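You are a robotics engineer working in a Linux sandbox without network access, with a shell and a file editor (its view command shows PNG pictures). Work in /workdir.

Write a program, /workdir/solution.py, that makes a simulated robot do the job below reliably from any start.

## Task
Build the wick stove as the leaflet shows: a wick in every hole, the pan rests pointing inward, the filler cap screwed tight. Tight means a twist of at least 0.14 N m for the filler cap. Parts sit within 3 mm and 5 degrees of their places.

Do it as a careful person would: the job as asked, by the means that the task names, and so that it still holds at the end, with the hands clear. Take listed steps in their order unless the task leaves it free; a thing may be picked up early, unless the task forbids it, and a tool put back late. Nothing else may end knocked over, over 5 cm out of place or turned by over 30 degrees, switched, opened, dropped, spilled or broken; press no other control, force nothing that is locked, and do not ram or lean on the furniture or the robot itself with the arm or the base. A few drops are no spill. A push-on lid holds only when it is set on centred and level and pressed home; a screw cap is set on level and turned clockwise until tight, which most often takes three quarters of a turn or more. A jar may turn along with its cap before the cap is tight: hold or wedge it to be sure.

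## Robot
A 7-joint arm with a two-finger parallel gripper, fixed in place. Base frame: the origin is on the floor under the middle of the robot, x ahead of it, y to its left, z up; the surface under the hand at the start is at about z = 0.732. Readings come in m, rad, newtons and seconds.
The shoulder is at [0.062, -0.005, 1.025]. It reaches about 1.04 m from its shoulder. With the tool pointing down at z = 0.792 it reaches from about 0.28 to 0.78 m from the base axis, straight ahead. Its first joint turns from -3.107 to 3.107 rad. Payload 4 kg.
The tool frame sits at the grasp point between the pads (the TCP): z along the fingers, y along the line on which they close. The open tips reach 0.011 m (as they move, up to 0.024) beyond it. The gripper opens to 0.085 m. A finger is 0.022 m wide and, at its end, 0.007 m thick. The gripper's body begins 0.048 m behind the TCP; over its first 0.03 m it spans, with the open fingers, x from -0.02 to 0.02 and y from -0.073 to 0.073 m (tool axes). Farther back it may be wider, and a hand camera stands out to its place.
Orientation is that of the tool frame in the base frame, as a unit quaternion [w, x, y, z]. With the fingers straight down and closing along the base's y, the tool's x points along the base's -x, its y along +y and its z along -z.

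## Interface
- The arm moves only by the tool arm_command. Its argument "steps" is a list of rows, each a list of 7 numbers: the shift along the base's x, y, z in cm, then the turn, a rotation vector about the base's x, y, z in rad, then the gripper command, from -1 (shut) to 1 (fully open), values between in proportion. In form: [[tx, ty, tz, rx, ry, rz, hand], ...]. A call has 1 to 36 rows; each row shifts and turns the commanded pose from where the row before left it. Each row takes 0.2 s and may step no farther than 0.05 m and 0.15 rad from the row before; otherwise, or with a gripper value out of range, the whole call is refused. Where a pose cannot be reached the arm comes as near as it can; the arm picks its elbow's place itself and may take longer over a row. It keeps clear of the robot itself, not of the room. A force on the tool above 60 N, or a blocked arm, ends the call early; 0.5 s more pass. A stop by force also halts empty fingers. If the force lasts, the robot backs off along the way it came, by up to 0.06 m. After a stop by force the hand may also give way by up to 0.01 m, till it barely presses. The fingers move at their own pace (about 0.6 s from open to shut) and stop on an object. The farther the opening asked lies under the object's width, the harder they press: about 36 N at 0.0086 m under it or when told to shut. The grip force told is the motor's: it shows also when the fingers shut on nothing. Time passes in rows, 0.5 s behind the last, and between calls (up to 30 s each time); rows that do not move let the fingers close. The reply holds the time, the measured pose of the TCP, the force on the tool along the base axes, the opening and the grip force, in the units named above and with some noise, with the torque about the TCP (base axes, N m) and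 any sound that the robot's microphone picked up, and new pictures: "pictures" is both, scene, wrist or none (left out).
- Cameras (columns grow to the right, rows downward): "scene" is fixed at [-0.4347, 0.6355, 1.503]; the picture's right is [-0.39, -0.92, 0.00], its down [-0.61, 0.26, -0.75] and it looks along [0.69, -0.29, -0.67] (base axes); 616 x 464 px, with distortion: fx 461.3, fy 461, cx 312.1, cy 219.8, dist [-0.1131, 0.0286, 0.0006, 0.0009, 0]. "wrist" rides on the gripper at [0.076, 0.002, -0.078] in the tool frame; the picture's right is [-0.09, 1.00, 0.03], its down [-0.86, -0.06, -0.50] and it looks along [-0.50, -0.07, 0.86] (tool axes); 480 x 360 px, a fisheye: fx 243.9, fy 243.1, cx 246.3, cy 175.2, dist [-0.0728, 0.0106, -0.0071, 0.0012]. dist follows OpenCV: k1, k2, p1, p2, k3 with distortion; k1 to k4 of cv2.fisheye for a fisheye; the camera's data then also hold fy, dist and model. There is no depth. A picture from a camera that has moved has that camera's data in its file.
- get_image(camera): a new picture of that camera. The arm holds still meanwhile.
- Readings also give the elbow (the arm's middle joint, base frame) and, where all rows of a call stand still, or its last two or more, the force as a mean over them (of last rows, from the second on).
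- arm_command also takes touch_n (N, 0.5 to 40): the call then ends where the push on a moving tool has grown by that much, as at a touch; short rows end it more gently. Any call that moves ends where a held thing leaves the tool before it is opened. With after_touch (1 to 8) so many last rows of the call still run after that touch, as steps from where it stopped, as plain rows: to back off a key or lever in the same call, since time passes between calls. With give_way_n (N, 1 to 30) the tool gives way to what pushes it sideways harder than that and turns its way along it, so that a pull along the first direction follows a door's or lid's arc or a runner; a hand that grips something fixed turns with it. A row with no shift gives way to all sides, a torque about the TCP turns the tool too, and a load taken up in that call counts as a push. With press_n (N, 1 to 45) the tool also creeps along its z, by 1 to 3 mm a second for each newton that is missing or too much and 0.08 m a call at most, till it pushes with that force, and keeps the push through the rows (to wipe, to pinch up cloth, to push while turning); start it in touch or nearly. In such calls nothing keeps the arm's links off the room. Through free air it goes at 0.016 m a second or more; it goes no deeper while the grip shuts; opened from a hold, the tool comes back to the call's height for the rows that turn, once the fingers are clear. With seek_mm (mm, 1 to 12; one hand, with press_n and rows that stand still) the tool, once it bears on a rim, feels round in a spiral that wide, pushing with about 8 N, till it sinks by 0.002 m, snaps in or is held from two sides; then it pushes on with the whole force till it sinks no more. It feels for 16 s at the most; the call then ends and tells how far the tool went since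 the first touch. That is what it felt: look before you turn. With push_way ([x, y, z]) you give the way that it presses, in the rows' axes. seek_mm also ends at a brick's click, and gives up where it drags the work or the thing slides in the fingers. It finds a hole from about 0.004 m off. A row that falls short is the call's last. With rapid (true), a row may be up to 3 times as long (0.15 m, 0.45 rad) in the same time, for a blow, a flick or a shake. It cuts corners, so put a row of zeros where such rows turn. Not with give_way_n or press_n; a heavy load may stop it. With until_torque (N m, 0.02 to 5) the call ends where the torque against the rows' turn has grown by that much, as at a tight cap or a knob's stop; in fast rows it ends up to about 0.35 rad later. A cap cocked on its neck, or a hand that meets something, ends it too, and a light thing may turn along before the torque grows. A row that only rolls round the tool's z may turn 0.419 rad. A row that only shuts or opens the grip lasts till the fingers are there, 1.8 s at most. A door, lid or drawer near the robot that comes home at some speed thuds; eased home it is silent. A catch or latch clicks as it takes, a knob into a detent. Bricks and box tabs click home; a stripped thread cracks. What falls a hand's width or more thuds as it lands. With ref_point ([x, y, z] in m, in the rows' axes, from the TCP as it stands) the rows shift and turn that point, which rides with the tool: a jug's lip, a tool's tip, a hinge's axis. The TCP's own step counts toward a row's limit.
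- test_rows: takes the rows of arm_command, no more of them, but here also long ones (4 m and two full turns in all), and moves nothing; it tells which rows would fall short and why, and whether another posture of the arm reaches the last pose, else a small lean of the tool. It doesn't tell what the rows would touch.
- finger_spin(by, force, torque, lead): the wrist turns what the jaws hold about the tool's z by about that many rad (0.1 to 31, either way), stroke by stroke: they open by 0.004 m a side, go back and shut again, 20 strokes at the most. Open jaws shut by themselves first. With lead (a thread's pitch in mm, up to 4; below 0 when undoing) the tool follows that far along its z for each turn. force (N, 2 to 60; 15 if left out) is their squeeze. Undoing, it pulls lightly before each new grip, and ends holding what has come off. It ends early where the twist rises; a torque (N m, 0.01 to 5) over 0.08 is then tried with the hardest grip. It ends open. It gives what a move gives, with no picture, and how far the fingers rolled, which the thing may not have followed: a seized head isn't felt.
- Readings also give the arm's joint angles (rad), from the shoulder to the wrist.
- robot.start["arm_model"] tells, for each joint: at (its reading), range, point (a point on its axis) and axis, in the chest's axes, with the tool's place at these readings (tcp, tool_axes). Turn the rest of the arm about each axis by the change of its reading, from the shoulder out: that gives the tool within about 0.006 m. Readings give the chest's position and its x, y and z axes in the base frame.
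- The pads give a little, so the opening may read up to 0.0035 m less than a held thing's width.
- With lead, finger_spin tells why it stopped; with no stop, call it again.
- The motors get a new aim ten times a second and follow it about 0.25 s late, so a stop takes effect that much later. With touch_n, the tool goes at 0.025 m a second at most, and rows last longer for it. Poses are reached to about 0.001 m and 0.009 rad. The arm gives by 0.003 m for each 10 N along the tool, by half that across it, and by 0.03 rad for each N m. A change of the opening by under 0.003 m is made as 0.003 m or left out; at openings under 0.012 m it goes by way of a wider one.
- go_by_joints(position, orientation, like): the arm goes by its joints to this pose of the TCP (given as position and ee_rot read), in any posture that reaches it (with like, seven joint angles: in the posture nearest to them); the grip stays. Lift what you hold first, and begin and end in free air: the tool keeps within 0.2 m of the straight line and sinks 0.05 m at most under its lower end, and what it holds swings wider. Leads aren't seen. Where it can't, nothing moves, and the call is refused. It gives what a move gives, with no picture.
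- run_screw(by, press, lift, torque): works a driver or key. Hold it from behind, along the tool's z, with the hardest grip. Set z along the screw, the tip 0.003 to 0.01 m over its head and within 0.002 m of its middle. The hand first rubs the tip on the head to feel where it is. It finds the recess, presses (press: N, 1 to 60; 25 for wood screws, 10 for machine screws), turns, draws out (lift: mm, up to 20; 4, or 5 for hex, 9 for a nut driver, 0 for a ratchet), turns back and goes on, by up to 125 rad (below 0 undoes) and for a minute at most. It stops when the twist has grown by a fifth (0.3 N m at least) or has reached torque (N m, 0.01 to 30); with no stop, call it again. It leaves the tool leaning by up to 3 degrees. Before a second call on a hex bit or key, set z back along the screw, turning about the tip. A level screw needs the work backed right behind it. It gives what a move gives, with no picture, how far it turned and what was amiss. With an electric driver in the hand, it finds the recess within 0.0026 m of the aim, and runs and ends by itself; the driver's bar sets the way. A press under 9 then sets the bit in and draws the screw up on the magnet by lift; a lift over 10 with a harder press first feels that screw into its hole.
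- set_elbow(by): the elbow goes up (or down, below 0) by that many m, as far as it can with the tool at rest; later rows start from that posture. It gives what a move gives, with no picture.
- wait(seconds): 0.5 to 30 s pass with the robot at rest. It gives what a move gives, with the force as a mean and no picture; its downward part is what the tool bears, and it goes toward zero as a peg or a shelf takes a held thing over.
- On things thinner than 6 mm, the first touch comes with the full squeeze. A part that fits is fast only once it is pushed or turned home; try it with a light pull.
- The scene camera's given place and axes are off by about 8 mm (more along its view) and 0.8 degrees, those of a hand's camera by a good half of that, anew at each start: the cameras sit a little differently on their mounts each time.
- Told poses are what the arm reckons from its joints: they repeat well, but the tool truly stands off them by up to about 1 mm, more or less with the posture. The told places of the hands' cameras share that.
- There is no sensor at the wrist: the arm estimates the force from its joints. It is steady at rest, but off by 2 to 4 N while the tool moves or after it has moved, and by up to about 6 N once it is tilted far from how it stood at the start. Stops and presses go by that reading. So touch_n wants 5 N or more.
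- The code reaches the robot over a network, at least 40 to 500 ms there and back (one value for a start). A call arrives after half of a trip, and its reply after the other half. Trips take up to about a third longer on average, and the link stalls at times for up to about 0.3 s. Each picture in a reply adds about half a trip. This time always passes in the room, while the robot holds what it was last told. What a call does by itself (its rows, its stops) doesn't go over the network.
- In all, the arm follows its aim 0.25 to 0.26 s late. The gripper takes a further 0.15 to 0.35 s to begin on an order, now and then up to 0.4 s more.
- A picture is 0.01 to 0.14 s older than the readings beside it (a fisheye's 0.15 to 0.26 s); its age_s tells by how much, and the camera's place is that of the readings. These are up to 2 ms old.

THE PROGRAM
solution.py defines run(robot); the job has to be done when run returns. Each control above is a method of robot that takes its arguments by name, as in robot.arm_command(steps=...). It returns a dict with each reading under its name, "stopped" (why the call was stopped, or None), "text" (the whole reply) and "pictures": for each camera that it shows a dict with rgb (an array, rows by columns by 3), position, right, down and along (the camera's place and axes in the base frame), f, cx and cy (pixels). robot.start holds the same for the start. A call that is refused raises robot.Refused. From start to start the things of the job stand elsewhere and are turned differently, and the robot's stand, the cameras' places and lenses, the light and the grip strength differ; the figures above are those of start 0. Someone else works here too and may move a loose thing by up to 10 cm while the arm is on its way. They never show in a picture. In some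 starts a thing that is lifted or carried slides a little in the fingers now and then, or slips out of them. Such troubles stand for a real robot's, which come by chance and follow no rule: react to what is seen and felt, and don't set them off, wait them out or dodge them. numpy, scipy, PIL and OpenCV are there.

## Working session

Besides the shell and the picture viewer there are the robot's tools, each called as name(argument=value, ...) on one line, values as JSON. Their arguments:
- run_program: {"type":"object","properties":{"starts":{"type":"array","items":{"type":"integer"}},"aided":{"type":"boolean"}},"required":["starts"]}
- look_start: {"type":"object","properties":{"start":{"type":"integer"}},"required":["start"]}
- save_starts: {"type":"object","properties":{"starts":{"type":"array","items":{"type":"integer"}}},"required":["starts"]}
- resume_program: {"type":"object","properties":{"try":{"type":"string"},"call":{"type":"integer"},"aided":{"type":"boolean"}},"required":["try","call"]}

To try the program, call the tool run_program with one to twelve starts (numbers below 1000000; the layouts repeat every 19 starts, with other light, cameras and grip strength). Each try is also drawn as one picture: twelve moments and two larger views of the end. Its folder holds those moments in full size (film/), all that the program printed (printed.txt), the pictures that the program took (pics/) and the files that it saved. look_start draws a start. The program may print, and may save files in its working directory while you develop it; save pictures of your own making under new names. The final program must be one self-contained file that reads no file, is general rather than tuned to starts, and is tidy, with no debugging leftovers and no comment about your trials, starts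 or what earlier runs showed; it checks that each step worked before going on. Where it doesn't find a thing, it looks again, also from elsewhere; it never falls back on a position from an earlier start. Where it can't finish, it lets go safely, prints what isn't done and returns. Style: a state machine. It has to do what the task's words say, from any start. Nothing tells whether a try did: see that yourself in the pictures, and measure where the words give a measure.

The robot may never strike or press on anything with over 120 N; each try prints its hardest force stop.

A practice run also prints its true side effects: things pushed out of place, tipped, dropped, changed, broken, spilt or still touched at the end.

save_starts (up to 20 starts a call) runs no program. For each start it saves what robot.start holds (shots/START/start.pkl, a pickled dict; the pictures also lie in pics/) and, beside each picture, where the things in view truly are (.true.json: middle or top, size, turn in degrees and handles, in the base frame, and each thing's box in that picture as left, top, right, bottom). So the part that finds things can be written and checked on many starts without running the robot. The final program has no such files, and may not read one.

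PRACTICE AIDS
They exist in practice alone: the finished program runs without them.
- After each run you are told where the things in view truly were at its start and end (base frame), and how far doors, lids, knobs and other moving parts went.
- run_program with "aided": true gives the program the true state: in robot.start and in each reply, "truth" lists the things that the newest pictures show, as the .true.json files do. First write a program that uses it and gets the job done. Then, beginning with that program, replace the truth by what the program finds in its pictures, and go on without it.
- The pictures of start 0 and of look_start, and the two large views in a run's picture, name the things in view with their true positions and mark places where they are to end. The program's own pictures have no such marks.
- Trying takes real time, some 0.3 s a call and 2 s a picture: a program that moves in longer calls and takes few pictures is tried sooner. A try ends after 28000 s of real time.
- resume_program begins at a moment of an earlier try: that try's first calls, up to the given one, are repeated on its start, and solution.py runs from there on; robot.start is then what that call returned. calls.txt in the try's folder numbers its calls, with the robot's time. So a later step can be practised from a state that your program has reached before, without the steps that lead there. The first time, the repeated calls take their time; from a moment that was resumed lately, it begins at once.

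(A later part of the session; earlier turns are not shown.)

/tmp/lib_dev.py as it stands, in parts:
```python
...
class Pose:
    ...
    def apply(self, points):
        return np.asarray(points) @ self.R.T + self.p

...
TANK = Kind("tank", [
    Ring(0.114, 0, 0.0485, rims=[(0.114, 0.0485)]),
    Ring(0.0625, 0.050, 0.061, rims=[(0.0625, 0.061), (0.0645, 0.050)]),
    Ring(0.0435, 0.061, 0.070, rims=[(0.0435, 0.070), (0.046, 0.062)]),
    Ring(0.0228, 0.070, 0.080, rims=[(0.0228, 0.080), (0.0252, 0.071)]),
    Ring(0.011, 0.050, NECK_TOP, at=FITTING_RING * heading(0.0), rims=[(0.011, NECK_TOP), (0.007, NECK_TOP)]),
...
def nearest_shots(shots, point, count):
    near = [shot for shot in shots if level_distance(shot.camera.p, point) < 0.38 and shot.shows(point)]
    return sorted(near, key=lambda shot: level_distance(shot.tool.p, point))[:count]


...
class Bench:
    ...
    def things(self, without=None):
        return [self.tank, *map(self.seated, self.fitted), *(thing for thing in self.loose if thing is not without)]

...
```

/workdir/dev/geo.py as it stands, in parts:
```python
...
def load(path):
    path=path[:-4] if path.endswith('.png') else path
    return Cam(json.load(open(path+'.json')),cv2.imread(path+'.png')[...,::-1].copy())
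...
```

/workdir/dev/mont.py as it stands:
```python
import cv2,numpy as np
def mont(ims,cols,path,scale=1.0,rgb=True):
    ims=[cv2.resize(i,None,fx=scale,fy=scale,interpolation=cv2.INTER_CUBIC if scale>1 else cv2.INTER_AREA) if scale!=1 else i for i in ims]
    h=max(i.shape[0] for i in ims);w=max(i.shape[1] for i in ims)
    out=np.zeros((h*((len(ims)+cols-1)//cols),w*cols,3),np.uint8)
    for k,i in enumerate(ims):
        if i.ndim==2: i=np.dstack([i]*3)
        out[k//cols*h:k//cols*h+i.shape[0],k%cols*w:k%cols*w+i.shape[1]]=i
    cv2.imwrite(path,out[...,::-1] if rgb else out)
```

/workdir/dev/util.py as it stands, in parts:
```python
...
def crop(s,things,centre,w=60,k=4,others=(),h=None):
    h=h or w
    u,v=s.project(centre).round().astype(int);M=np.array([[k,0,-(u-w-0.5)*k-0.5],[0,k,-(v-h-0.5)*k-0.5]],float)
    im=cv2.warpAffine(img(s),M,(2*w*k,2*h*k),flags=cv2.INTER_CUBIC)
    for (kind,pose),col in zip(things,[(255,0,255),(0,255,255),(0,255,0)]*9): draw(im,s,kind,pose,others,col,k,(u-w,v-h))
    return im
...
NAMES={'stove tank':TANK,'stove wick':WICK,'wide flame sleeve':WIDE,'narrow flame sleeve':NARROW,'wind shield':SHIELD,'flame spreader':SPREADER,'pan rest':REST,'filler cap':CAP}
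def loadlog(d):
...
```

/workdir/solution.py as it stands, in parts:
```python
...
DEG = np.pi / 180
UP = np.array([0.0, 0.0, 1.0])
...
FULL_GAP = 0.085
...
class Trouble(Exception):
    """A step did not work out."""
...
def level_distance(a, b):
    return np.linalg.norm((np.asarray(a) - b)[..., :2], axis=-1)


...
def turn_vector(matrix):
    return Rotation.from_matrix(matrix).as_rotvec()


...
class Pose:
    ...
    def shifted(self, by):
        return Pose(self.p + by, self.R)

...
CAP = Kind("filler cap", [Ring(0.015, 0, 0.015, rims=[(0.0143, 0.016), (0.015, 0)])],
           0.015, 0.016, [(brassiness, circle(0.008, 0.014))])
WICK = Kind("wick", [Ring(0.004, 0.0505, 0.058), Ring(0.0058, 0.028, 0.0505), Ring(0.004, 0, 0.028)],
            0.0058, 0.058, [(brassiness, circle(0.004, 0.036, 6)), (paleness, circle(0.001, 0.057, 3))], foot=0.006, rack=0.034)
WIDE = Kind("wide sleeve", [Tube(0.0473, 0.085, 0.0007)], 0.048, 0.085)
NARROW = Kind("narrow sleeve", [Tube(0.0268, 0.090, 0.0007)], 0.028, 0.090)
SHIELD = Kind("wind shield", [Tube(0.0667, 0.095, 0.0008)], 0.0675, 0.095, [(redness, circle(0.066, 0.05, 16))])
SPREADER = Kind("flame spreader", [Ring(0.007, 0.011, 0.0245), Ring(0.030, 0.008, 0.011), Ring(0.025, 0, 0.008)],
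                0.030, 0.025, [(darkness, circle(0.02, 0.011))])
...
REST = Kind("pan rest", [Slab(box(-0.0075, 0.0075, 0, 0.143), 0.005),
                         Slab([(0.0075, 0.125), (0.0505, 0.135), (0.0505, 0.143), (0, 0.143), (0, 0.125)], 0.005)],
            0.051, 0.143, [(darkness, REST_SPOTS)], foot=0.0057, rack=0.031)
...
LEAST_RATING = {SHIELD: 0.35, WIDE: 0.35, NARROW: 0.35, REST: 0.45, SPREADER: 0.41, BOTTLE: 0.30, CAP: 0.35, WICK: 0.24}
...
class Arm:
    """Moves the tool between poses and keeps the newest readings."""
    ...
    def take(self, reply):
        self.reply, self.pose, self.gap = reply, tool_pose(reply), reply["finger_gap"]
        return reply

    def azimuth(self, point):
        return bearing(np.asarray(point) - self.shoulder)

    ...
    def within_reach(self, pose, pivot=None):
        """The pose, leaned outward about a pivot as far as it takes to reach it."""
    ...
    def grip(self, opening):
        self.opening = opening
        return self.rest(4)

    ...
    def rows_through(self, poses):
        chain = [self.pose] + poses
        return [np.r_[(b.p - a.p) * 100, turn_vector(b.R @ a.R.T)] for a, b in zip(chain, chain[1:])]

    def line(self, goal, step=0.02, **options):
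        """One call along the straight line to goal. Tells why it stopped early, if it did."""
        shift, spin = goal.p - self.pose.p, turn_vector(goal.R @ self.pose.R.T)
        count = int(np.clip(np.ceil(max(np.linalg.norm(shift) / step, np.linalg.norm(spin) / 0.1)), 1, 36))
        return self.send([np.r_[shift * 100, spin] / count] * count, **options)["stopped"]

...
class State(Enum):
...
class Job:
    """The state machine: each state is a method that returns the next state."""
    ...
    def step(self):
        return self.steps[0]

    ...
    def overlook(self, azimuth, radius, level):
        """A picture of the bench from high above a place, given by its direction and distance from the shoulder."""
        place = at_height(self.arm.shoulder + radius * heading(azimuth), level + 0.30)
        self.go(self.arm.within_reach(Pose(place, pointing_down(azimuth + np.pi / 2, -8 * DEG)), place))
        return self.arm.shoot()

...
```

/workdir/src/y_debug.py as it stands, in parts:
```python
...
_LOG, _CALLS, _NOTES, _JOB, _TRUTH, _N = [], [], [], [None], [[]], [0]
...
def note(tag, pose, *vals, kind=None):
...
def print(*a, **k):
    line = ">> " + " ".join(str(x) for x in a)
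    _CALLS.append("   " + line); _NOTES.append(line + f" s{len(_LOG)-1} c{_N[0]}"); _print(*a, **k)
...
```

View /tmp/m.png

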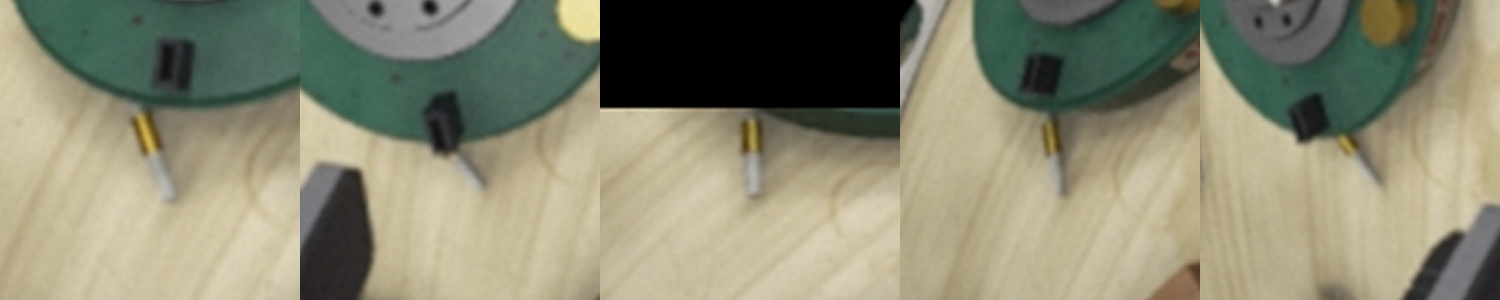

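```bash
cd /workdir; cat > build.sh <<'E'
#!/bin/bash
# ./build.sh [scenario]  -> dev build;  ./build.sh final -> tidy build
cd /workdir
python3 - "$1" <<'P'
import glob,sys,re
mode=sys.argv[1]
src='\n\n'.join(open(f).read().strip('\n')+'\n' for f in sorted(glob.glob('src/[a-g]_*.py')))
if mode=='final': src=re.sub(r'(?m)^ *note\(.*\n','',src)
else: src+=open('src/y_debug.py').read()+(open(f'dev/scen_{mode}.py').read() if mode else '')
open('solution.py','w').write(src)
P
python3 -m pyflakes solution.py 2>/dev/null; python3 -c "import solution"
E
cat > dev/scen_scatter.py <<'E'

# ---- scenario: let parts go on the way, take pictures of where they land
_follow, _choose = Arm.follow, Job.choose
_RNG = [None]; _SEEN = set()
def _follow2(self, route):
    j = _JOB[0]
    if _RNG[0] is None: _RNG[0] = np.random.default_rng(int(j.robot.start["pictures"]["wrist"]["f"] * 1000))
    r = _RNG[0]
    if j.held:
        k = j.step.kind
        p = {CAP: 1, WICK: 0.55, WIDE: 0.5, NARROW: 0.6, SPREADER: 1, SHIELD: 0.5, REST: 1}[k]
        if r.random() < p:
            poses, last = [], self.pose
            for leg in route:
                for pose, following in zip(leg, leg[1:] + [None]):
                    if (following is None or np.linalg.norm(following.p - last.p) > 0.042
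                            or np.linalg.norm(turn_vector(following.R @ last.R.T)) > 0.135):
                        poses.append(pose); last = pose
            poses = poses[:33]
            n = int(r.integers(1, 6)) if r.random() < 0.55 else int(r.integers(1, len(poses)))
            rows = self.rows_through(poses[:n + 3])
            hand = min(2 * (self.gap + 0.012) / FULL_GAP - 1, 1)
            self.take(self.robot.arm_command(steps=[[float(v) for v in row] + [hand if i >= n else -1] for i, row in enumerate(rows)], pictures="none"))
            self.grip(0.085)
            note("dropped", self.pose, n, len(poses), *self.pose.p)
            raise Trouble("let go")
    _follow(self, route)
def _recover(self):
    self.arm.grip(min(self.arm.gap + 0.01, 0.085)); self.held = None
    self.arm.line(self.arm.within_reach(self.arm.pose.shifted(UP * 0.05)))
    self.steps.pop(0); self.troubles = 0
    return State.CHOOSE
def _choose2(self):
    tag = self.step.kind if self.steps else None
    if tag in (WIDE, None) and tag not in _SEEN:
        _SEEN.add(tag)
        self.arm.grip(FULL_GAP); middle = self.arm.azimuth(self.bench.tank.pose.p)
        [self.overlook(middle + side * DEG, 0.40, self.bench.level) for side in (40, 20, 0, -20, -40)]
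        [self.overlook(middle + side * DEG, 0.60, self.bench.level) for side in range(-45, 46, 15)]
    return _choose(self)
Arm.follow, Job.recover, Job.choose = _follow2, _recover, _choose2
LEAST_RATING[CAP] = 0.3
_print = lambda *a, **k: None
E
./build.sh scatter; grep -c . solution.py; grep -h "raise_elbow" runs/013_start22/trace.txt | cut -c1-200 | head -5; python3 - <<'E'
import sys;sys.path.insert(0,'dev')
from util import *
for d in sorted(glob.glob('runs/01[23]_*')):
    log=sum((pickle.load(open(f,'rb'))[1] for f in sorted(glob.glob(d+'/log*.pkl'))),[]);last={}
    for i,r in enumerate(log):
        for t in r['truth']:
            if t['name'] in('stove wick','pan rest'):continue
            if t['name'] in last and not r['held'] and not log[i-1]['held'] and level_distance(np.array(t['centre']),last[t['name']])>0.008: print(d[5:],t['name'],r['step'],log[i-1]['tag'],'->',r['tag'],level_distance(np.array(t['centre']),last[t['name']]).round(3))
            last[t['name']]=np.array(t['centre'])
E
```

```text
1333
95 t264.2 raise_elbow/go/locate [0.352, 0.4804, 0.9029] F[0.6, 0.4, 0.3] T[-0.1, 0.18, 0.01] gap 0.0597 j7 1.566 out of reach, approached as far as the arm can: row 1
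012_start31 wind shield wind shield locate -> recover 0.076
013_start31 narrow flame sleeve narrow sleeve look/inspect -> locate 0.071
```

run_program(starts=[0,1,2,3,4,5,7,9,11,12,15,16], aided=true)

```text
start 0: the program ran to its end; ended at 715 s after 372 calls; force stops 0; side effects: none; picture: runs/014_start0/film.png
truly, at the start (base frame, m): stove tank middle [0.403, 0.424, 0.772], turned 34.0 degrees; stove wick middle [0.112, 0.547, 0.767], turned 123.0 degrees; stove wick middle [0.136, 0.515, 0.767], turned -160.0 degrees; stove wick middle [0.16, 0.483, 0.767], turned -74.0 degrees; stove wick middle [0.184, 0.451, 0.767], turned 55.0 degrees; stove wick middle [0.147, 0.574, 0.767], turned 4.0 degrees; stove wick middle [0.171, 0.541, 0.767], turned 49.0 degrees; stove wick middle [0.195, 0.509, 0.767], turned 85.0 degrees; stove wick middle [0.219, 0.477, 0.767], turned -166.0 degrees; wide flame sleeve middle [0.702, 0.289, 0.775], turned -83.0 degrees; narrow flame sleeve middle [-0.032, 0.568, 0.777], turned 83.0 degrees; wind shield middle [0.251, 0.662, 0.78], turned 131.0 degrees; flame spreader middle [0.318, 0.2, 0.745], turned -34.0 degrees; pan rest middle [0.527, 0.282, 0.809], turned -176.0 degrees; pan rest middle [0.53, 0.227, 0.809], turned -176.0 degrees; pan rest middle [0.534, 0.172, 0.809], turned -176.0 degrees
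truly, at the end (base frame, m): stove tank middle [0.403, 0.424, 0.772], turned 34.0 degrees; stove wick middle [0.246, 0.457, 0.738], turned 166.0 degrees; stove wick middle [0.244, 0.424, 0.738], turned 149.0 degrees; stove wick middle [0.229, 0.567, 0.738], turned 21.0 degrees; stove wick middle [0.383, 0.454, 0.803], turned -9.0 degrees; wide flame sleeve middle [0.665, 0.205, 0.775], turned -70.0 degrees; narrow flame sleeve middle [0.403, 0.423, 0.847], turned 31.0 degrees; wind shield middle [0.297, 0.716, 0.78], turned -177.0 degrees; flame spreader middle [0.404, 0.266, 0.748], turned 20.0 degrees; pan rest middle [0.406, 0.308, 0.754], turned -99.0 degrees; pan rest middle [0.581, 0.18, 0.783], turned -174.0 degrees; filler cap middle [0.419, 0.228, 0.74], turned 147.0 degrees; yellow hose coupling middle [-0.059, 0.68, 0.74], turned 49.0 degrees; green hose coupling middle [-0.056, 0.744, 0.74], turned 49.0 degrees; wick block middle [0.166, 0.512, 0.749], turned -53.0 degrees; small empty bottle middle [0.112, 0.794, 0.789], turned 116.0 degrees

start 1: the program ran to its end; ended at 693 s after 434 calls; force stops 0; side effects: none; picture: runs/014_start1/film.png
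truly, at the start (base frame, m): stove tank middle [0.477, 0.443, 0.777], turned 36.0 degrees; stove wick middle [0.062, 0.591, 0.772], turned -31.0 degrees; stove wick middle [0.098, 0.572, 0.772], turned -29.0 degrees; stove wick middle [0.133, 0.554, 0.772], turned -128.0 degrees; stove wick middle [0.168, 0.535, 0.772], turned -44.0 degrees; stove wick middle [0.083, 0.63, 0.772], turned -53.0 degrees; stove wick middle [0.118, 0.611, 0.772], turned -60.0 degrees; stove wick middle [0.154, 0.593, 0.772], turned 60.0 degrees; stove wick middle [0.189, 0.574, 0.772], turned -7.0 degrees; wide flame sleeve middle [0.701, 0.371, 0.779], turned -163.0 degrees; narrow flame sleeve middle [0.185, 0.718, 0.782], turned -151.0 degrees; wind shield middle [0.365, 0.708, 0.784], turned 70.0 degrees; flame spreader middle [0.235, 0.386, 0.749], turned -122.0 degrees; pan rest middle [0.582, 0.267, 0.814], turned -178.0 degrees; pan rest middle [0.583, 0.212, 0.814], turned -178.0 degrees; pan rest middle [0.585, 0.157, 0.814], turned -178.0 degrees
truly, at the end (base frame, m): stove tank middle [0.477, 0.444, 0.777], turned 36.0 degrees; stove wick middle [0.235, 0.528, 0.743], turned -117.0 degrees; stove wick middle [0.083, 0.63, 0.772], turned -44.0 degrees; stove wick middle [0.306, 0.544, 0.743], turned -113.0 degrees; stove wick middle [0.316, 0.565, 0.743], turned 88.0 degrees; wide flame sleeve middle [0.477, 0.443, 0.839], turned -172.0 degrees; narrow flame sleeve middle [0.478, 0.444, 0.852], turned -175.0 degrees; wind shield middle [0.488, 0.449, 0.848], turned 17.0 degrees; flame spreader middle [0.479, 0.443, 0.901], turned -131.0 degrees; pan rest middle [0.643, 0.35, 0.742], turned -14.0 degrees; pan rest middle [0.653, 0.43, 0.739], turned 174.0 degrees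; pan rest middle [0.595, 0.298, 0.767], turned 153.0 degrees; filler cap middle [0.283, 0.349, 0.745], turned 107.0 degrees; wick block middle [0.126, 0.583, 0.754], turned -28.0 degrees; yellow hose coupling middle [0.042, 0.796, 0.744], turned 42.0 degrees; blue hose coupling middle [-0.049, 0.822, 0.744], turned 42.0 degrees

start 2: the program ran to its end; ended at 567 s after 340 calls; force stops 0; side effects: none; picture: runs/014_start2/film.png
truly, at the start (base frame, m): stove tank middle [0.507, 0.511, 0.77], turned -42.0 degrees; stove wick middle [0.135, 0.649, 0.765], turned -63.0 degrees; stove wick middle [0.165, 0.622, 0.765], turned -33.0 degrees; stove wick middle [0.194, 0.595, 0.765], turned -74.0 degrees; stove wick middle [0.224, 0.568, 0.765], turned 57.0 degrees; stove wick middle [0.165, 0.681, 0.765], turned -89.0 degrees; stove wick middle [0.194, 0.655, 0.765], turned -113.0 degrees; stove wick middle [0.224, 0.628, 0.765], turned -104.0 degrees; stove wick middle [0.254, 0.601, 0.765], turned 133.0 degrees; wide flame sleeve middle [0.313, 0.695, 0.773], turned 153.0 degrees; narrow flame sleeve middle [0.425, 0.725, 0.775], turned 64.0 degrees; wind shield middle [0.708, 0.373, 0.778], turned 34.0 degrees; flame spreader middle [0.373, 0.344, 0.743], turned 54.0 degrees; pan rest middle [0.553, 0.26, 0.807], turned -129.0 degrees; pan rest middle [0.596, 0.225, 0.807], turned -129.0 degrees; pan rest middle [0.639, 0.19, 0.807], turned -129.0 degrees
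truly, at the end (base frame, m): stove tank middle [0.507, 0.511, 0.77], turned -42.0 degrees; stove wick middle [0.299, 0.628, 0.736], turned 81.0 degrees; stove wick middle [0.345, 0.562, 0.736], turned -177.0 degrees; stove wick middle [0.378, 0.57, 0.736], turned -113.0 degrees; stove wick middle [0.387, 0.589, 0.736], turned -119.0 degrees; stove wick middle [0.48, 0.535, 0.801], turned -93.0 degrees; stove wick middle [0.531, 0.538, 0.801], turned -154.0 degrees; wide flame sleeve middle [0.507, 0.51, 0.833], turned 66.0 degrees; narrow flame sleeve middle [0.269, 0.984, 0.758], turned 136.0 degrees; wind shield middle [0.68, 0.457, 0.778], turned 23.0 degrees; flame spreader middle [0.407, 0.387, 0.743], turned 120.0 degrees; pan rest middle [0.556, 0.256, 0.808], turned -129.0 degrees; pan rest middle [0.615, 0.275, 0.756], turned 148.0 degrees; pan rest middle [0.59, 0.315, 0.733], turned 126.0 degrees; filler cap middle [0.26, 0.436, 0.738], turned -157.0 degrees; wick block middle [0.194, 0.624, 0.747], turned -42.0 degrees

start 3: the program ran to its end; ended at 664 s after 367 calls; force stops 0; side effects: none; picture: runs/014_start3/film.png
truly, at the start (base frame, m): stove tank middle [0.421, 0.529, 0.773], turned -62.0 degrees; stove wick middle [0.109, 0.576, 0.768], turned 78.0 degrees; stove wick middle [0.135, 0.546, 0.768], turned -3.0 degrees; stove wick middle [0.162, 0.516, 0.768], turned -109.0 degrees; stove wick middle [0.188, 0.486, 0.768], turned 76.0 degrees; stove wick middle [0.142, 0.605, 0.768], turned 118.0 degrees; stove wick middle [0.168, 0.575, 0.768], turned -88.0 degrees; stove wick middle [0.195, 0.545, 0.768], turned -51.0 degrees; stove wick middle [0.221, 0.515, 0.768], turned -149.0 degrees; wide flame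 sleeve middle [0.607, 0.388, 0.776], turned -89.0 degrees; narrow flame sleeve middle [0.344, 0.759, 0.778], turned -13.0 degrees; wind shield middle [0.109, 0.731, 0.781], turned -34.0 degrees; flame spreader middle [0.274, 0.668, 0.746], turned -167.0 degrees; pan rest middle [0.518, 0.298, 0.81], turned -148.0 degrees; pan rest middle [0.548, 0.251, 0.81], turned -148.0 degrees; pan rest middle [0.577, 0.204, 0.81], turned -148.0 degrees
truly, at the end (base frame, m): stove tank middle [0.421, 0.529, 0.773], turned -62.0 degrees; stove wick middle [0.285, 0.601, 0.739], turned 101.0 degrees; stove wick middle [0.456, 0.518, 0.804], turned -124.0 degrees; stove wick middle [0.393, 0.44, 0.791], turned 125.0 degrees; stove wick middle [0.251, 0.607, 0.743], turned -137.0 degrees; stove wick middle [0.453, 0.546, 0.804], turned -69.0 degrees; stove wick middle [0.438, 0.496, 0.804], turned -137.0 degrees; narrow flame sleeve middle [0.383, 0.701, 0.761], turned 21.0 degrees; wind shield middle [0.42, 0.529, 0.833], turned -129.0 degrees; flame spreader middle [0.369, 0.615, 0.798], turned 180.0 degrees; pan rest middle [0.518, 0.297, 0.81], turned -148.0 degrees; pan rest middle [0.58, 0.271, 0.757], turned -148.0 degrees; pan rest middle [0.488, 0.542, 0.875], turned 26.0 degrees; filler cap middle [0.607, 0.127, 0.741], turned 40.0 degrees; wick block middle [0.165, 0.545, 0.75], turned -49.0 degrees; yellow hose coupling middle [0.009, 0.808, 0.74], turned 46.0 degrees

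start 4: the program ran to its end; ended at 580 s after 353 calls; force stops 0; side effects: none; picture: runs/014_start4/film.png
truly, at the start (base frame, m): stove tank middle [0.477, 0.569, 0.768], turned -52.0 degrees; stove wick middle [0.144, 0.647, 0.763], turned -127.0 degrees; stove wick middle [0.16, 0.61, 0.763], turned 118.0 degrees; stove wick middle [0.176, 0.573, 0.763], turned -134.0 degrees; stove wick middle [0.192, 0.537, 0.763], turned -63.0 degrees; stove wick middle [0.185, 0.664, 0.763], turned 163.0 degrees; stove wick middle [0.201, 0.627, 0.763], turned -154.0 degrees; stove wick middle [0.217, 0.591, 0.763], turned 86.0 degrees; stove wick middle [0.233, 0.554, 0.763], turned 147.0 degrees; wide flame sleeve middle [0.087, 0.743, 0.77], turned 175.0 degrees; narrow flame sleeve middle [0.257, 0.782, 0.773], turned 171.0 degrees; wind shield middle [0.614, 0.399, 0.775], turned -66.0 degrees; flame spreader middle [0.299, 0.379, 0.74], turned 52.0 degrees; pan rest middle [0.512, 0.317, 0.805], turned -118.0 degrees; pan rest middle [0.561, 0.292, 0.805], turned -118.0 degrees; pan rest middle [0.61, 0.266, 0.805], turned -118.0 degrees
truly, at the end (base frame, m): stove tank middle [0.476, 0.569, 0.768], turned -52.0 degrees; stove wick middle [0.283, 0.723, 0.734], turned -53.0 degrees; stove wick middle [0.234, 0.536, 0.768], turned 106.0 degrees; stove wick middle [0.312, 0.637, 0.734], turned 77.0 degrees; stove wick middle [0.349, 0.664, 0.734], turned 49.0 degrees; stove wick middle [0.599, 0.486, 0.734], turned 132.0 degrees; wide flame sleeve middle [0.053, 0.747, 0.77], turned 176.0 degrees; narrow flame sleeve middle [0.476, 0.57, 0.843], turned 148.0 degrees; wind shield middle [0.476, 0.57, 0.827], turned 17.0 degrees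; flame spreader middle [0.307, 0.398, 0.748], turned 39.0 degrees; pan rest middle [0.492, 0.356, 0.73], turned 170.0 degrees; pan rest middle [0.607, 0.431, 0.738], turned 101.0 degrees; pan rest middle [0.583, 0.458, 0.733], turned -64.0 degrees; filler cap middle [0.342, 0.408, 0.736], turned 31.0 degrees; wick block middle [0.189, 0.6, 0.745], turned -66.0 degrees; yellow hose coupling middle [0.055, 0.855, 0.735], turned 43.0 degrees

start 5: the program ran to its end; ended at 711 s after 440 calls; force stops 0; side effects: none; picture: runs/014_start5/film.png
truly, at the start (base frame, m): stove tank middle [0.35, 0.485, 0.769], turned -28.0 degrees; stove wick middle [0.018, 0.579, 0.764], turned -45.0 degrees; stove wick middle [0.051, 0.557, 0.764], turned -49.0 degrees; stove wick middle [0.084, 0.535, 0.764], turned -159.0 degrees; stove wick middle [0.118, 0.512, 0.764], turned 128.0 degrees; stove wick middle [0.042, 0.615, 0.764], turned -11.0 degrees; stove wick middle [0.075, 0.593, 0.764], turned -59.0 degrees; stove wick middle [0.109, 0.571, 0.764], turned 107.0 degrees; stove wick middle [0.142, 0.549, 0.764], turned 162.0 degrees; wide flame sleeve middle [0.211, 0.636, 0.771], turned 38.0 degrees; narrow flame sleeve middle [0.157, 0.815, 0.774], turned 153.0 degrees; wind shield middle [0.564, 0.391, 0.776], turned -123.0 degrees; flame spreader middle [0.273, 0.324, 0.741], turned 7.0 degrees; pan rest middle [0.427, 0.266, 0.806], turned -100.0 degrees; pan rest middle [0.481, 0.257, 0.806], turned -100.0 degrees; pan rest middle [0.536, 0.247, 0.806], turned -100.0 degrees
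truly, at the end (base frame, m): stove tank middle [0.352, 0.485, 0.769], turned -28.0 degrees; stove wick middle [0.317, 0.417, 0.787], turned -129.0 degrees; stove wick middle [0.177, 0.479, 0.735], turned 104.0 degrees; stove wick middle [0.229, 0.562, 0.735], turned 84.0 degrees; wide flame sleeve middle [0.351, 0.486, 0.831], turned 26.0 degrees; narrow flame sleeve middle [0.348, 0.488, 0.855], turned 128.0 degrees; wind shield middle [0.551, 0.409, 0.776], turned -123.0 degrees; flame spreader middle [0.044, 0.196, 0.058], turned -102.0 degrees; pan rest middle [0.396, 0.29, 0.734], turned 73.0 degrees; pan rest middle [0.418, 0.3, 0.731], turned 72.0 degrees; pan rest middle [0.368, 0.567, 0.768], turned 137.0 degrees; filler cap middle [0.13, 0.38, 0.737], turned 136.0 degrees; wick block middle [0.08, 0.564, 0.746], turned -34.0 degrees; yellow hose coupling middle [-0.119, 0.775, 0.736], turned 50.0 degrees; blue hose coupling middle [-0.213, 0.789, 0.736], turned 50.0 degrees; green hose coupling middle [-0.117, 0.839, 0.736], turned 50.0 degrees

start 7: the program ran to its end; ended at 724 s after 436 calls; force stops 0; side effects: none; picture: runs/014_start7/film.png
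truly, at the start (base frame, m): stove tank middle [0.369, 0.427, 0.764], turned -43.0 degrees; stove wick middle [0.054, 0.547, 0.759], turned -180.0 degrees; stove wick middle [0.084, 0.521, 0.759], turned -138.0 degrees; stove wick middle [0.113, 0.494, 0.759], turned 112.0 degrees; stove wick middle [0.143, 0.467, 0.759], turned 116.0 degrees; stove wick middle [0.084, 0.58, 0.759], turned 166.0 degrees; stove wick middle [0.113, 0.553, 0.759], turned -5.0 degrees; stove wick middle [0.143, 0.526, 0.759], turned -98.0 degrees; stove wick middle [0.172, 0.499, 0.759], turned -171.0 degrees; wide flame sleeve middle [0.262, 0.695, 0.767], turned 97.0 degrees; narrow flame sleeve middle [0.029, 0.662, 0.769], turned 117.0 degrees; wind shield middle [0.444, 0.156, 0.772], turned -72.0 degrees; flame spreader middle [0.263, 0.307, 0.737], turned -162.0 degrees; pan rest middle [0.684, 0.261, 0.801], turned 107.0 degrees; pan rest middle [0.632, 0.245, 0.801], turned 107.0 degrees; pan rest middle [0.579, 0.23, 0.801], turned 107.0 degrees
truly, at the end (base frame, m): stove tank middle [0.369, 0.427, 0.764], turned -43.0 degrees; stove wick middle [0.368, 0.463, 0.795], turned -163.0 degrees; stove wick middle [0.378, 0.35, 0.786], turned 152.0 degrees; stove wick middle [0.169, 0.606, 0.73], turned -40.0 degrees; stove wick middle [0.344, 0.452, 0.796], turned -94.0 degrees; stove wick middle [0.329, 0.678, 0.73], turned 104.0 degrees; stove wick middle [0.252, 0.451, 0.73], turned -7.0 degrees; wide flame sleeve middle [0.369, 0.428, 0.827], turned 131.0 degrees; narrow flame sleeve middle [0.259, 0.526, 0.752], turned -56.0 degrees; wind shield middle [0.368, 0.432, 0.831], turned -38.0 degrees; flame spreader middle [0.272, 0.317, 0.737], turned -176.0 degrees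; pan rest middle [0.691, 0.201, 0.75], turned 164.0 degrees; pan rest middle [0.345, 0.391, 0.841], turned 79.0 degrees; pan rest middle [0.49, 0.29, 0.727], turned 87.0 degrees; filler cap middle [0.591, 0.069, 0.732], turned 142.0 degrees; yellow hose coupling middle [-0.055, 0.71, 0.732], turned 46.0 degrees

start 9: the program ran to its end; ended at 747 s after 473 calls; force stops 0; side effects: none; picture: runs/014_start9/film.png
truly, at the start (base frame, m): stove tank middle [0.435, 0.497, 0.776], turned -31.0 degrees; stove wick middle [0.095, 0.556, 0.771], turned 61.0 degrees; stove wick middle [0.13, 0.537, 0.771], turned -169.0 degrees; stove wick middle [0.165, 0.518, 0.771], turned -34.0 degrees; stove wick middle [0.2, 0.498, 0.771], turned 103.0 degrees; stove wick middle [0.117, 0.595, 0.771], turned -151.0 degrees; stove wick middle [0.152, 0.575, 0.771], turned -10.0 degrees; stove wick middle [0.187, 0.556, 0.771], turned -47.0 degrees; stove wick middle [0.222, 0.537, 0.771], turned -147.0 degrees; wide flame sleeve middle [0.297, 0.679, 0.778], turned 59.0 degrees; narrow flame sleeve middle [0.192, 0.815, 0.781], turned 0.0 degrees; wind shield middle [0.459, 0.188, 0.783], turned 71.0 degrees; flame spreader middle [0.213, 0.4, 0.748], turned 115.0 degrees; pan rest middle [0.559, 0.254, 0.813], turned -58.0 degrees; pan rest middle [0.606, 0.283, 0.813], turned -58.0 degrees; pan rest middle [0.653, 0.312, 0.813], turned -58.0 degrees
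truly, at the end (base frame, m): stove tank middle [0.435, 0.498, 0.776], turned -31.0 degrees; stove wick middle [0.277, 0.566, 0.742], turned -94.0 degrees; stove wick middle [0.195, 0.561, 0.799], turned -37.0 degrees; stove wick middle [0.376, 0.744, 0.742], turned 101.0 degrees; wide flame sleeve middle [0.434, 0.497, 0.838], turned -16.0 degrees; narrow flame sleeve middle [0.435, 0.498, 0.851], turned -15.0 degrees; wind shield middle [0.426, 0.483, 0.843], turned 106.0 degrees; flame spreader middle [0.438, 0.498, 0.905], turned 100.0 degrees; pan rest middle [0.48, 0.385, 0.776], turned -153.0 degrees; pan rest middle [0.662, 0.385, 0.738], turned 151.0 degrees; pan rest middle [0.549, 0.442, 0.77], turned -58.0 degrees; wick block middle [0.159, 0.547, 0.753], turned -29.0 degrees; yellow hose coupling middle [0.014, 0.796, 0.743], turned 42.0 degrees; blue hose coupling middle [-0.077, 0.822, 0.743], turned 42.0 degrees; red hose coupling middle [-0.141, 0.818, 0.743], turned 42.0 degrees; green hose coupling middle [0.024, 0.859, 0.743], turned 42.0 degrees

start 11: the program ran to its end; ended at 594 s after 340 calls; force stops 0; side effects: ws wick0 on the floor; picture: runs/014_start11/film.png
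truly, at the start (base frame, m): stove tank middle [0.442, 0.394, 0.773], turned 119.0 degrees; stove wick middle [0.078, 0.574, 0.768], turned 68.0 degrees; stove wick middle [0.113, 0.556, 0.768], turned 37.0 degrees; stove wick middle [0.149, 0.537, 0.768], turned -45.0 degrees; stove wick middle [0.184, 0.518, 0.768], turned -29.0 degrees; stove wick middle [0.099, 0.613, 0.768], turned -163.0 degrees; stove wick middle [0.134, 0.595, 0.768], turned -156.0 degrees; stove wick middle [0.169, 0.576, 0.768], turned -42.0 degrees; stove wick middle [0.205, 0.557, 0.768], turned 129.0 degrees; wide flame sleeve middle [0.625, 0.212, 0.775], turned -46.0 degrees; narrow flame sleeve middle [0.248, 0.682, 0.778], turned 121.0 degrees; wind shield middle [0.342, 0.594, 0.78], turned -75.0 degrees; flame spreader middle [0.218, 0.338, 0.745], turned -136.0 degrees; pan rest middle [0.416, 0.183, 0.81], turned -135.0 degrees; pan rest middle [0.455, 0.144, 0.81], turned -135.0 degrees; pan rest middle [0.494, 0.104, 0.81], turned -135.0 degrees
truly, at the end (base frame, m): stove tank middle [0.442, 0.395, 0.773], turned 119.0 degrees; stove wick middle [0.319, 0.474, 0.739], turned -81.0 degrees; stove wick middle [0.321, 0.46, 0.738], turned 97.0 degrees; stove wick middle [0.303, 0.521, 0.739], turned 33.0 degrees; stove wick middle [0.459, 0.363, 0.804], turned -158.0 degrees; stove wick middle [0.288, 0.178, 0.739], turned 55.0 degrees; stove wick middle [0.267, 0.52, 0.739], turned -124.0 degrees; wide flame sleeve middle [0.442, 0.395, 0.835], turned -17.0 degrees; narrow flame sleeve middle [0.239, 0.721, 0.761], turned 29.0 degrees; wind shield middle [0.442, 0.395, 0.832], turned -94.0 degrees; flame spreader middle [0.234, 0.431, 0.745], turned 93.0 degrees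; pan rest middle [0.45, 0.402, 0.908], turned 87.0 degrees; pan rest middle [0.512, 0.242, 0.735], turned -41.0 degrees; pan rest middle [0.507, 0.209, 0.74], turned -155.0 degrees; filler cap middle [0.443, 0.224, 0.741], turned 178.0 degrees; wick block middle [0.141, 0.566, 0.75], turned -28.0 degrees

start 12: the program ran to its end; ended at 641 s after 405 calls; force stops 0; side effects: none; picture: runs/014_start12/film.png
truly, at the start (base frame, m): stove tank middle [0.446, 0.323, 0.766], turned -46.0 degrees; stove wick middle [0.21, 0.512, 0.761], turned 152.0 degrees; stove wick middle [0.234, 0.48, 0.761], turned 170.0 degrees; stove wick middle [0.258, 0.448, 0.761], turned -146.0 degrees; stove wick middle [0.282, 0.416, 0.761], turned 25.0 degrees; stove wick middle [0.246, 0.539, 0.761], turned -131.0 degrees; stove wick middle [0.27, 0.507, 0.761], turned 59.0 degrees; stove wick middle [0.294, 0.475, 0.761], turned 160.0 degrees; stove wick middle [0.318, 0.443, 0.761], turned -139.0 degrees; wide flame sleeve middle [0.359, 0.571, 0.769], turned -64.0 degrees; narrow flame sleeve middle [0.13, 0.436, 0.771], turned -172.0 degrees; wind shield middle [0.638, 0.124, 0.774], turned -1.0 degrees; flame spreader middle [0.265, 0.317, 0.739], turned 140.0 degrees; pan rest middle [0.523, 0.016, 0.803], turned -124.0 degrees; pan rest middle [0.569, -0.015, 0.803], turned -124.0 degrees; pan rest middle [0.614, -0.046, 0.803], turned -124.0 degrees
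truly, at the end (base frame, m): stove tank middle [0.446, 0.323, 0.766], turned -46.0 degrees; stove wick middle [0.207, 0.507, 0.761], turned 145.0 degrees; stove wick middle [0.471, 0.297, 0.797], turned 32.0 degrees; stove wick middle [0.445, 0.249, 0.79], turned 36.0 degrees; stove wick middle [0.366, 0.275, 0.785], turned 121.0 degrees; stove wick middle [0.319, 0.509, 0.733], turned -151.0 degrees; stove wick middle [0.482, 0.323, 0.797], turned 174.0 degrees; wide flame sleeve middle [0.371, 0.58, 0.769], turned -18.0 degrees; narrow flame sleeve middle [0.096, 0.529, 0.772], turned -172.0 degrees; wind shield middle [0.441, 0.334, 0.836], turned 32.0 degrees; flame spreader middle [0.301, 0.222, 0.739], turned 5.0 degrees; pan rest middle [0.554, 0.186, 0.734], turned 158.0 degrees; pan rest middle [0.56, 0.158, 0.729], turned 173.0 degrees; pan rest middle [0.624, 0.112, 0.735], turned -94.0 degrees; filler cap middle [0.377, 0.257, 0.796], turned 52.0 degrees; yellow hose coupling middle [0.066, 0.64, 0.734], turned 39.0 degrees

start 15: the program ran to its end; ended at 521 s after 283 calls; force stops 0; side effects: none; picture: runs/014_start15/film.png
truly, at the start (base frame, m): stove tank middle [0.363, 0.471, 0.776], turned -48.0 degrees; stove wick middle [0.018, 0.504, 0.771], turned 111.0 degrees; stove wick middle [0.05, 0.479, 0.771], turned 169.0 degrees; stove wick middle [0.082, 0.455, 0.771], turned 62.0 degrees; stove wick middle [0.113, 0.431, 0.771], turned -57.0 degrees; stove wick middle [0.045, 0.539, 0.771], turned -115.0 degrees; stove wick middle [0.077, 0.514, 0.771], turned 75.0 degrees; stove wick middle [0.108, 0.49, 0.771], turned -4.0 degrees; stove wick middle [0.14, 0.466, 0.771], turned 100.0 degrees; wide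 flame sleeve middle [0.643, 0.332, 0.779], turned -69.0 degrees; narrow flame sleeve middle [0.041, 0.73, 0.781], turned -81.0 degrees; wind shield middle [0.491, 0.181, 0.784], turned 125.0 degrees; flame spreader middle [-0.01, 0.633, 0.749], turned 13.0 degrees; pan rest middle [0.332, 0.745, 0.813], turned 175.0 degrees; pan rest middle [0.327, 0.69, 0.813], turned 175.0 degrees; pan rest middle [0.322, 0.635, 0.813], turned 175.0 degrees
truly, at the end (base frame, m): stove tank middle [0.363, 0.471, 0.776], turned -48.0 degrees; stove wick middle [0.018, 0.504, 0.771], turned 118.0 degrees; stove wick middle [0.046, 0.507, 0.776], turned 31.0 degrees; stove wick middle [0.157, 0.49, 0.742], turned -142.0 degrees; stove wick middle [0.228, 0.425, 0.742], turned -77.0 degrees; stove wick middle [0.045, 0.539, 0.771], turned -115.0 degrees; stove wick middle [0.076, 0.514, 0.771], turned 75.0 degrees; stove wick middle [0.155, 0.594, 0.742], turned 133.0 degrees; stove wick middle [0.255, 0.608, 0.742], turned 61.0 degrees; wide flame sleeve middle [0.58, 0.295, 0.779], turned -60.0 degrees; narrow flame sleeve middle [0.049, 0.713, 0.781], turned -92.0 degrees; wind shield middle [0.363, 0.471, 0.836], turned 167.0 degrees; flame spreader middle [0.103, 0.618, 0.749], turned 1.0 degrees; pan rest middle [0.332, 0.745, 0.813], turned 175.0 degrees; pan rest middle [0.361, 0.679, 0.739], turned 9.0 degrees; pan rest middle [0.378, 0.388, 0.831], turned -77.0 degrees

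start 16: the program ran to its end; ended at 637 s after 346 calls; force stops 0; side effects: none; picture: runs/014_start16/film.png
truly, at the start (base frame, m): stove tank middle [0.5, 0.35, 0.771], turned -37.0 degrees; stove wick middle [0.148, 0.507, 0.766], turned 149.0 degrees; stove wick middle [0.168, 0.473, 0.766], turned 138.0 degrees; stove wick middle [0.189, 0.438, 0.766], turned 112.0 degrees; stove wick middle [0.209, 0.404, 0.766], turned 163.0 degrees; stove wick middle [0.186, 0.53, 0.766], turned -178.0 degrees; stove wick middle [0.206, 0.495, 0.766], turned -66.0 degrees; stove wick middle [0.227, 0.461, 0.766], turned 19.0 degrees; stove wick middle [0.247, 0.427, 0.766], turned 21.0 degrees; wide flame sleeve middle [0.732, 0.186, 0.774], turned 16.0 degrees; narrow flame sleeve middle [0.267, 0.615, 0.776], turned -39.0 degrees; wind shield middle [0.38, 0.593, 0.779], turned -147.0 degrees; flame spreader middle [0.318, 0.315, 0.744], turned -53.0 degrees; pan rest middle [0.481, 0.116, 0.808], turned -94.0 degrees; pan rest middle [0.536, 0.112, 0.808], turned -94.0 degrees; pan rest middle [0.591, 0.108, 0.808], turned -94.0 degrees
truly, at the end (base frame, m): stove tank middle [0.5, 0.351, 0.771], turned -37.0 degrees; stove wick middle [0.494, 0.387, 0.802], turned -174.0 degrees; stove wick middle [0.535, 0.356, 0.802], turned 102.0 degrees; stove wick middle [0.321, 0.374, 0.737], turned -125.0 degrees; stove wick middle [0.317, 0.353, 0.737], turned -107.0 degrees; stove wick middle [0.356, 0.48, 0.737], turned 71.0 degrees; stove wick middle [0.389, 0.485, 0.737], turned 75.0 degrees; stove wick middle [0.405, 0.509, 0.737], turned 96.0 degrees; stove wick middle [0.529, 0.329, 0.802], turned -108.0 degrees; wide flame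 sleeve middle [0.499, 0.351, 0.834], turned 41.0 degrees; narrow flame sleeve middle [0.148, 0.621, 0.759], turned -7.0 degrees; wind shield middle [0.48, 0.557, 0.799], turned -160.0 degrees; flame spreader middle [0.408, 0.12, 0.745], turned 23.0 degrees; pan rest middle [0.522, 0.24, 0.769], turned -88.0 degrees; pan rest middle [0.428, 0.359, 0.854], turned 173.0 degrees; pan rest middle [0.672, 0.197, 0.734], turned 141.0 degrees
```

```bash
cd /workdir; cat > dev/t31.py <<'E'
# collect the fallen parts of the scatter runs
from util import *
import collections
out=[];ims=collections.defaultdict(list)
for d in sorted(glob.glob('runs/014_*')):
    L=loadlog(d);S=[i for i,s in enumerate(L) if s.tag.startswith('overlook')]
    for which,idx in (('a',S[12:24]),('b',S[24:36])):
        sh=[L[i] for i in idx];tank=sh[-1].things[0].pose
        T={}
        for s in sh:
            for t in s.r['truth']: T[(t['name'],tuple(np.round(t['centre'],2)))]=t
        for t in T.values():
            k=NAMES.get(t['name'])
            if k in (None,TANK) or (k is WICK)!=(which=='a'): continue
            c=np.array(t['centre'])
            if any(x.kind is k and np.linalg.norm(x.pose.apply([0.0215*(k is REST),0,k.height/2])-c)<0.005 for x in sh[-1].things): continue
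            out.append((d,idx,k.name,t))
            n=nearest_shots(sh,c,3);n.sort(key=lambda s:level_distance(s.camera.p,c))
            if n:
                w=40 if k in(WICK,SPREADER) else 80
                im=crop(n[0],[],c,w=w,k=160//w//2).copy();cv2.putText(im,f"{len(out)-1} z{(c[2]-tank.p[2])*1000:.0f} t{t['tilt']}",(2,12),0,0.42,(255,0,0),1);ims['w' if k is WICK else 'o'].append((k.name,im))
pickle.dump(out,open('dev/fallen.pkl','wb'))
mont([i for _,i in ims['w']],11,'/tmp/w.png');mont([i for _,i in sorted(ims['o'],key=lambda x:x[0])],11,'/tmp/o.png')
print(len(out))
E
python3 dev/t31.py
```

```text
124
```

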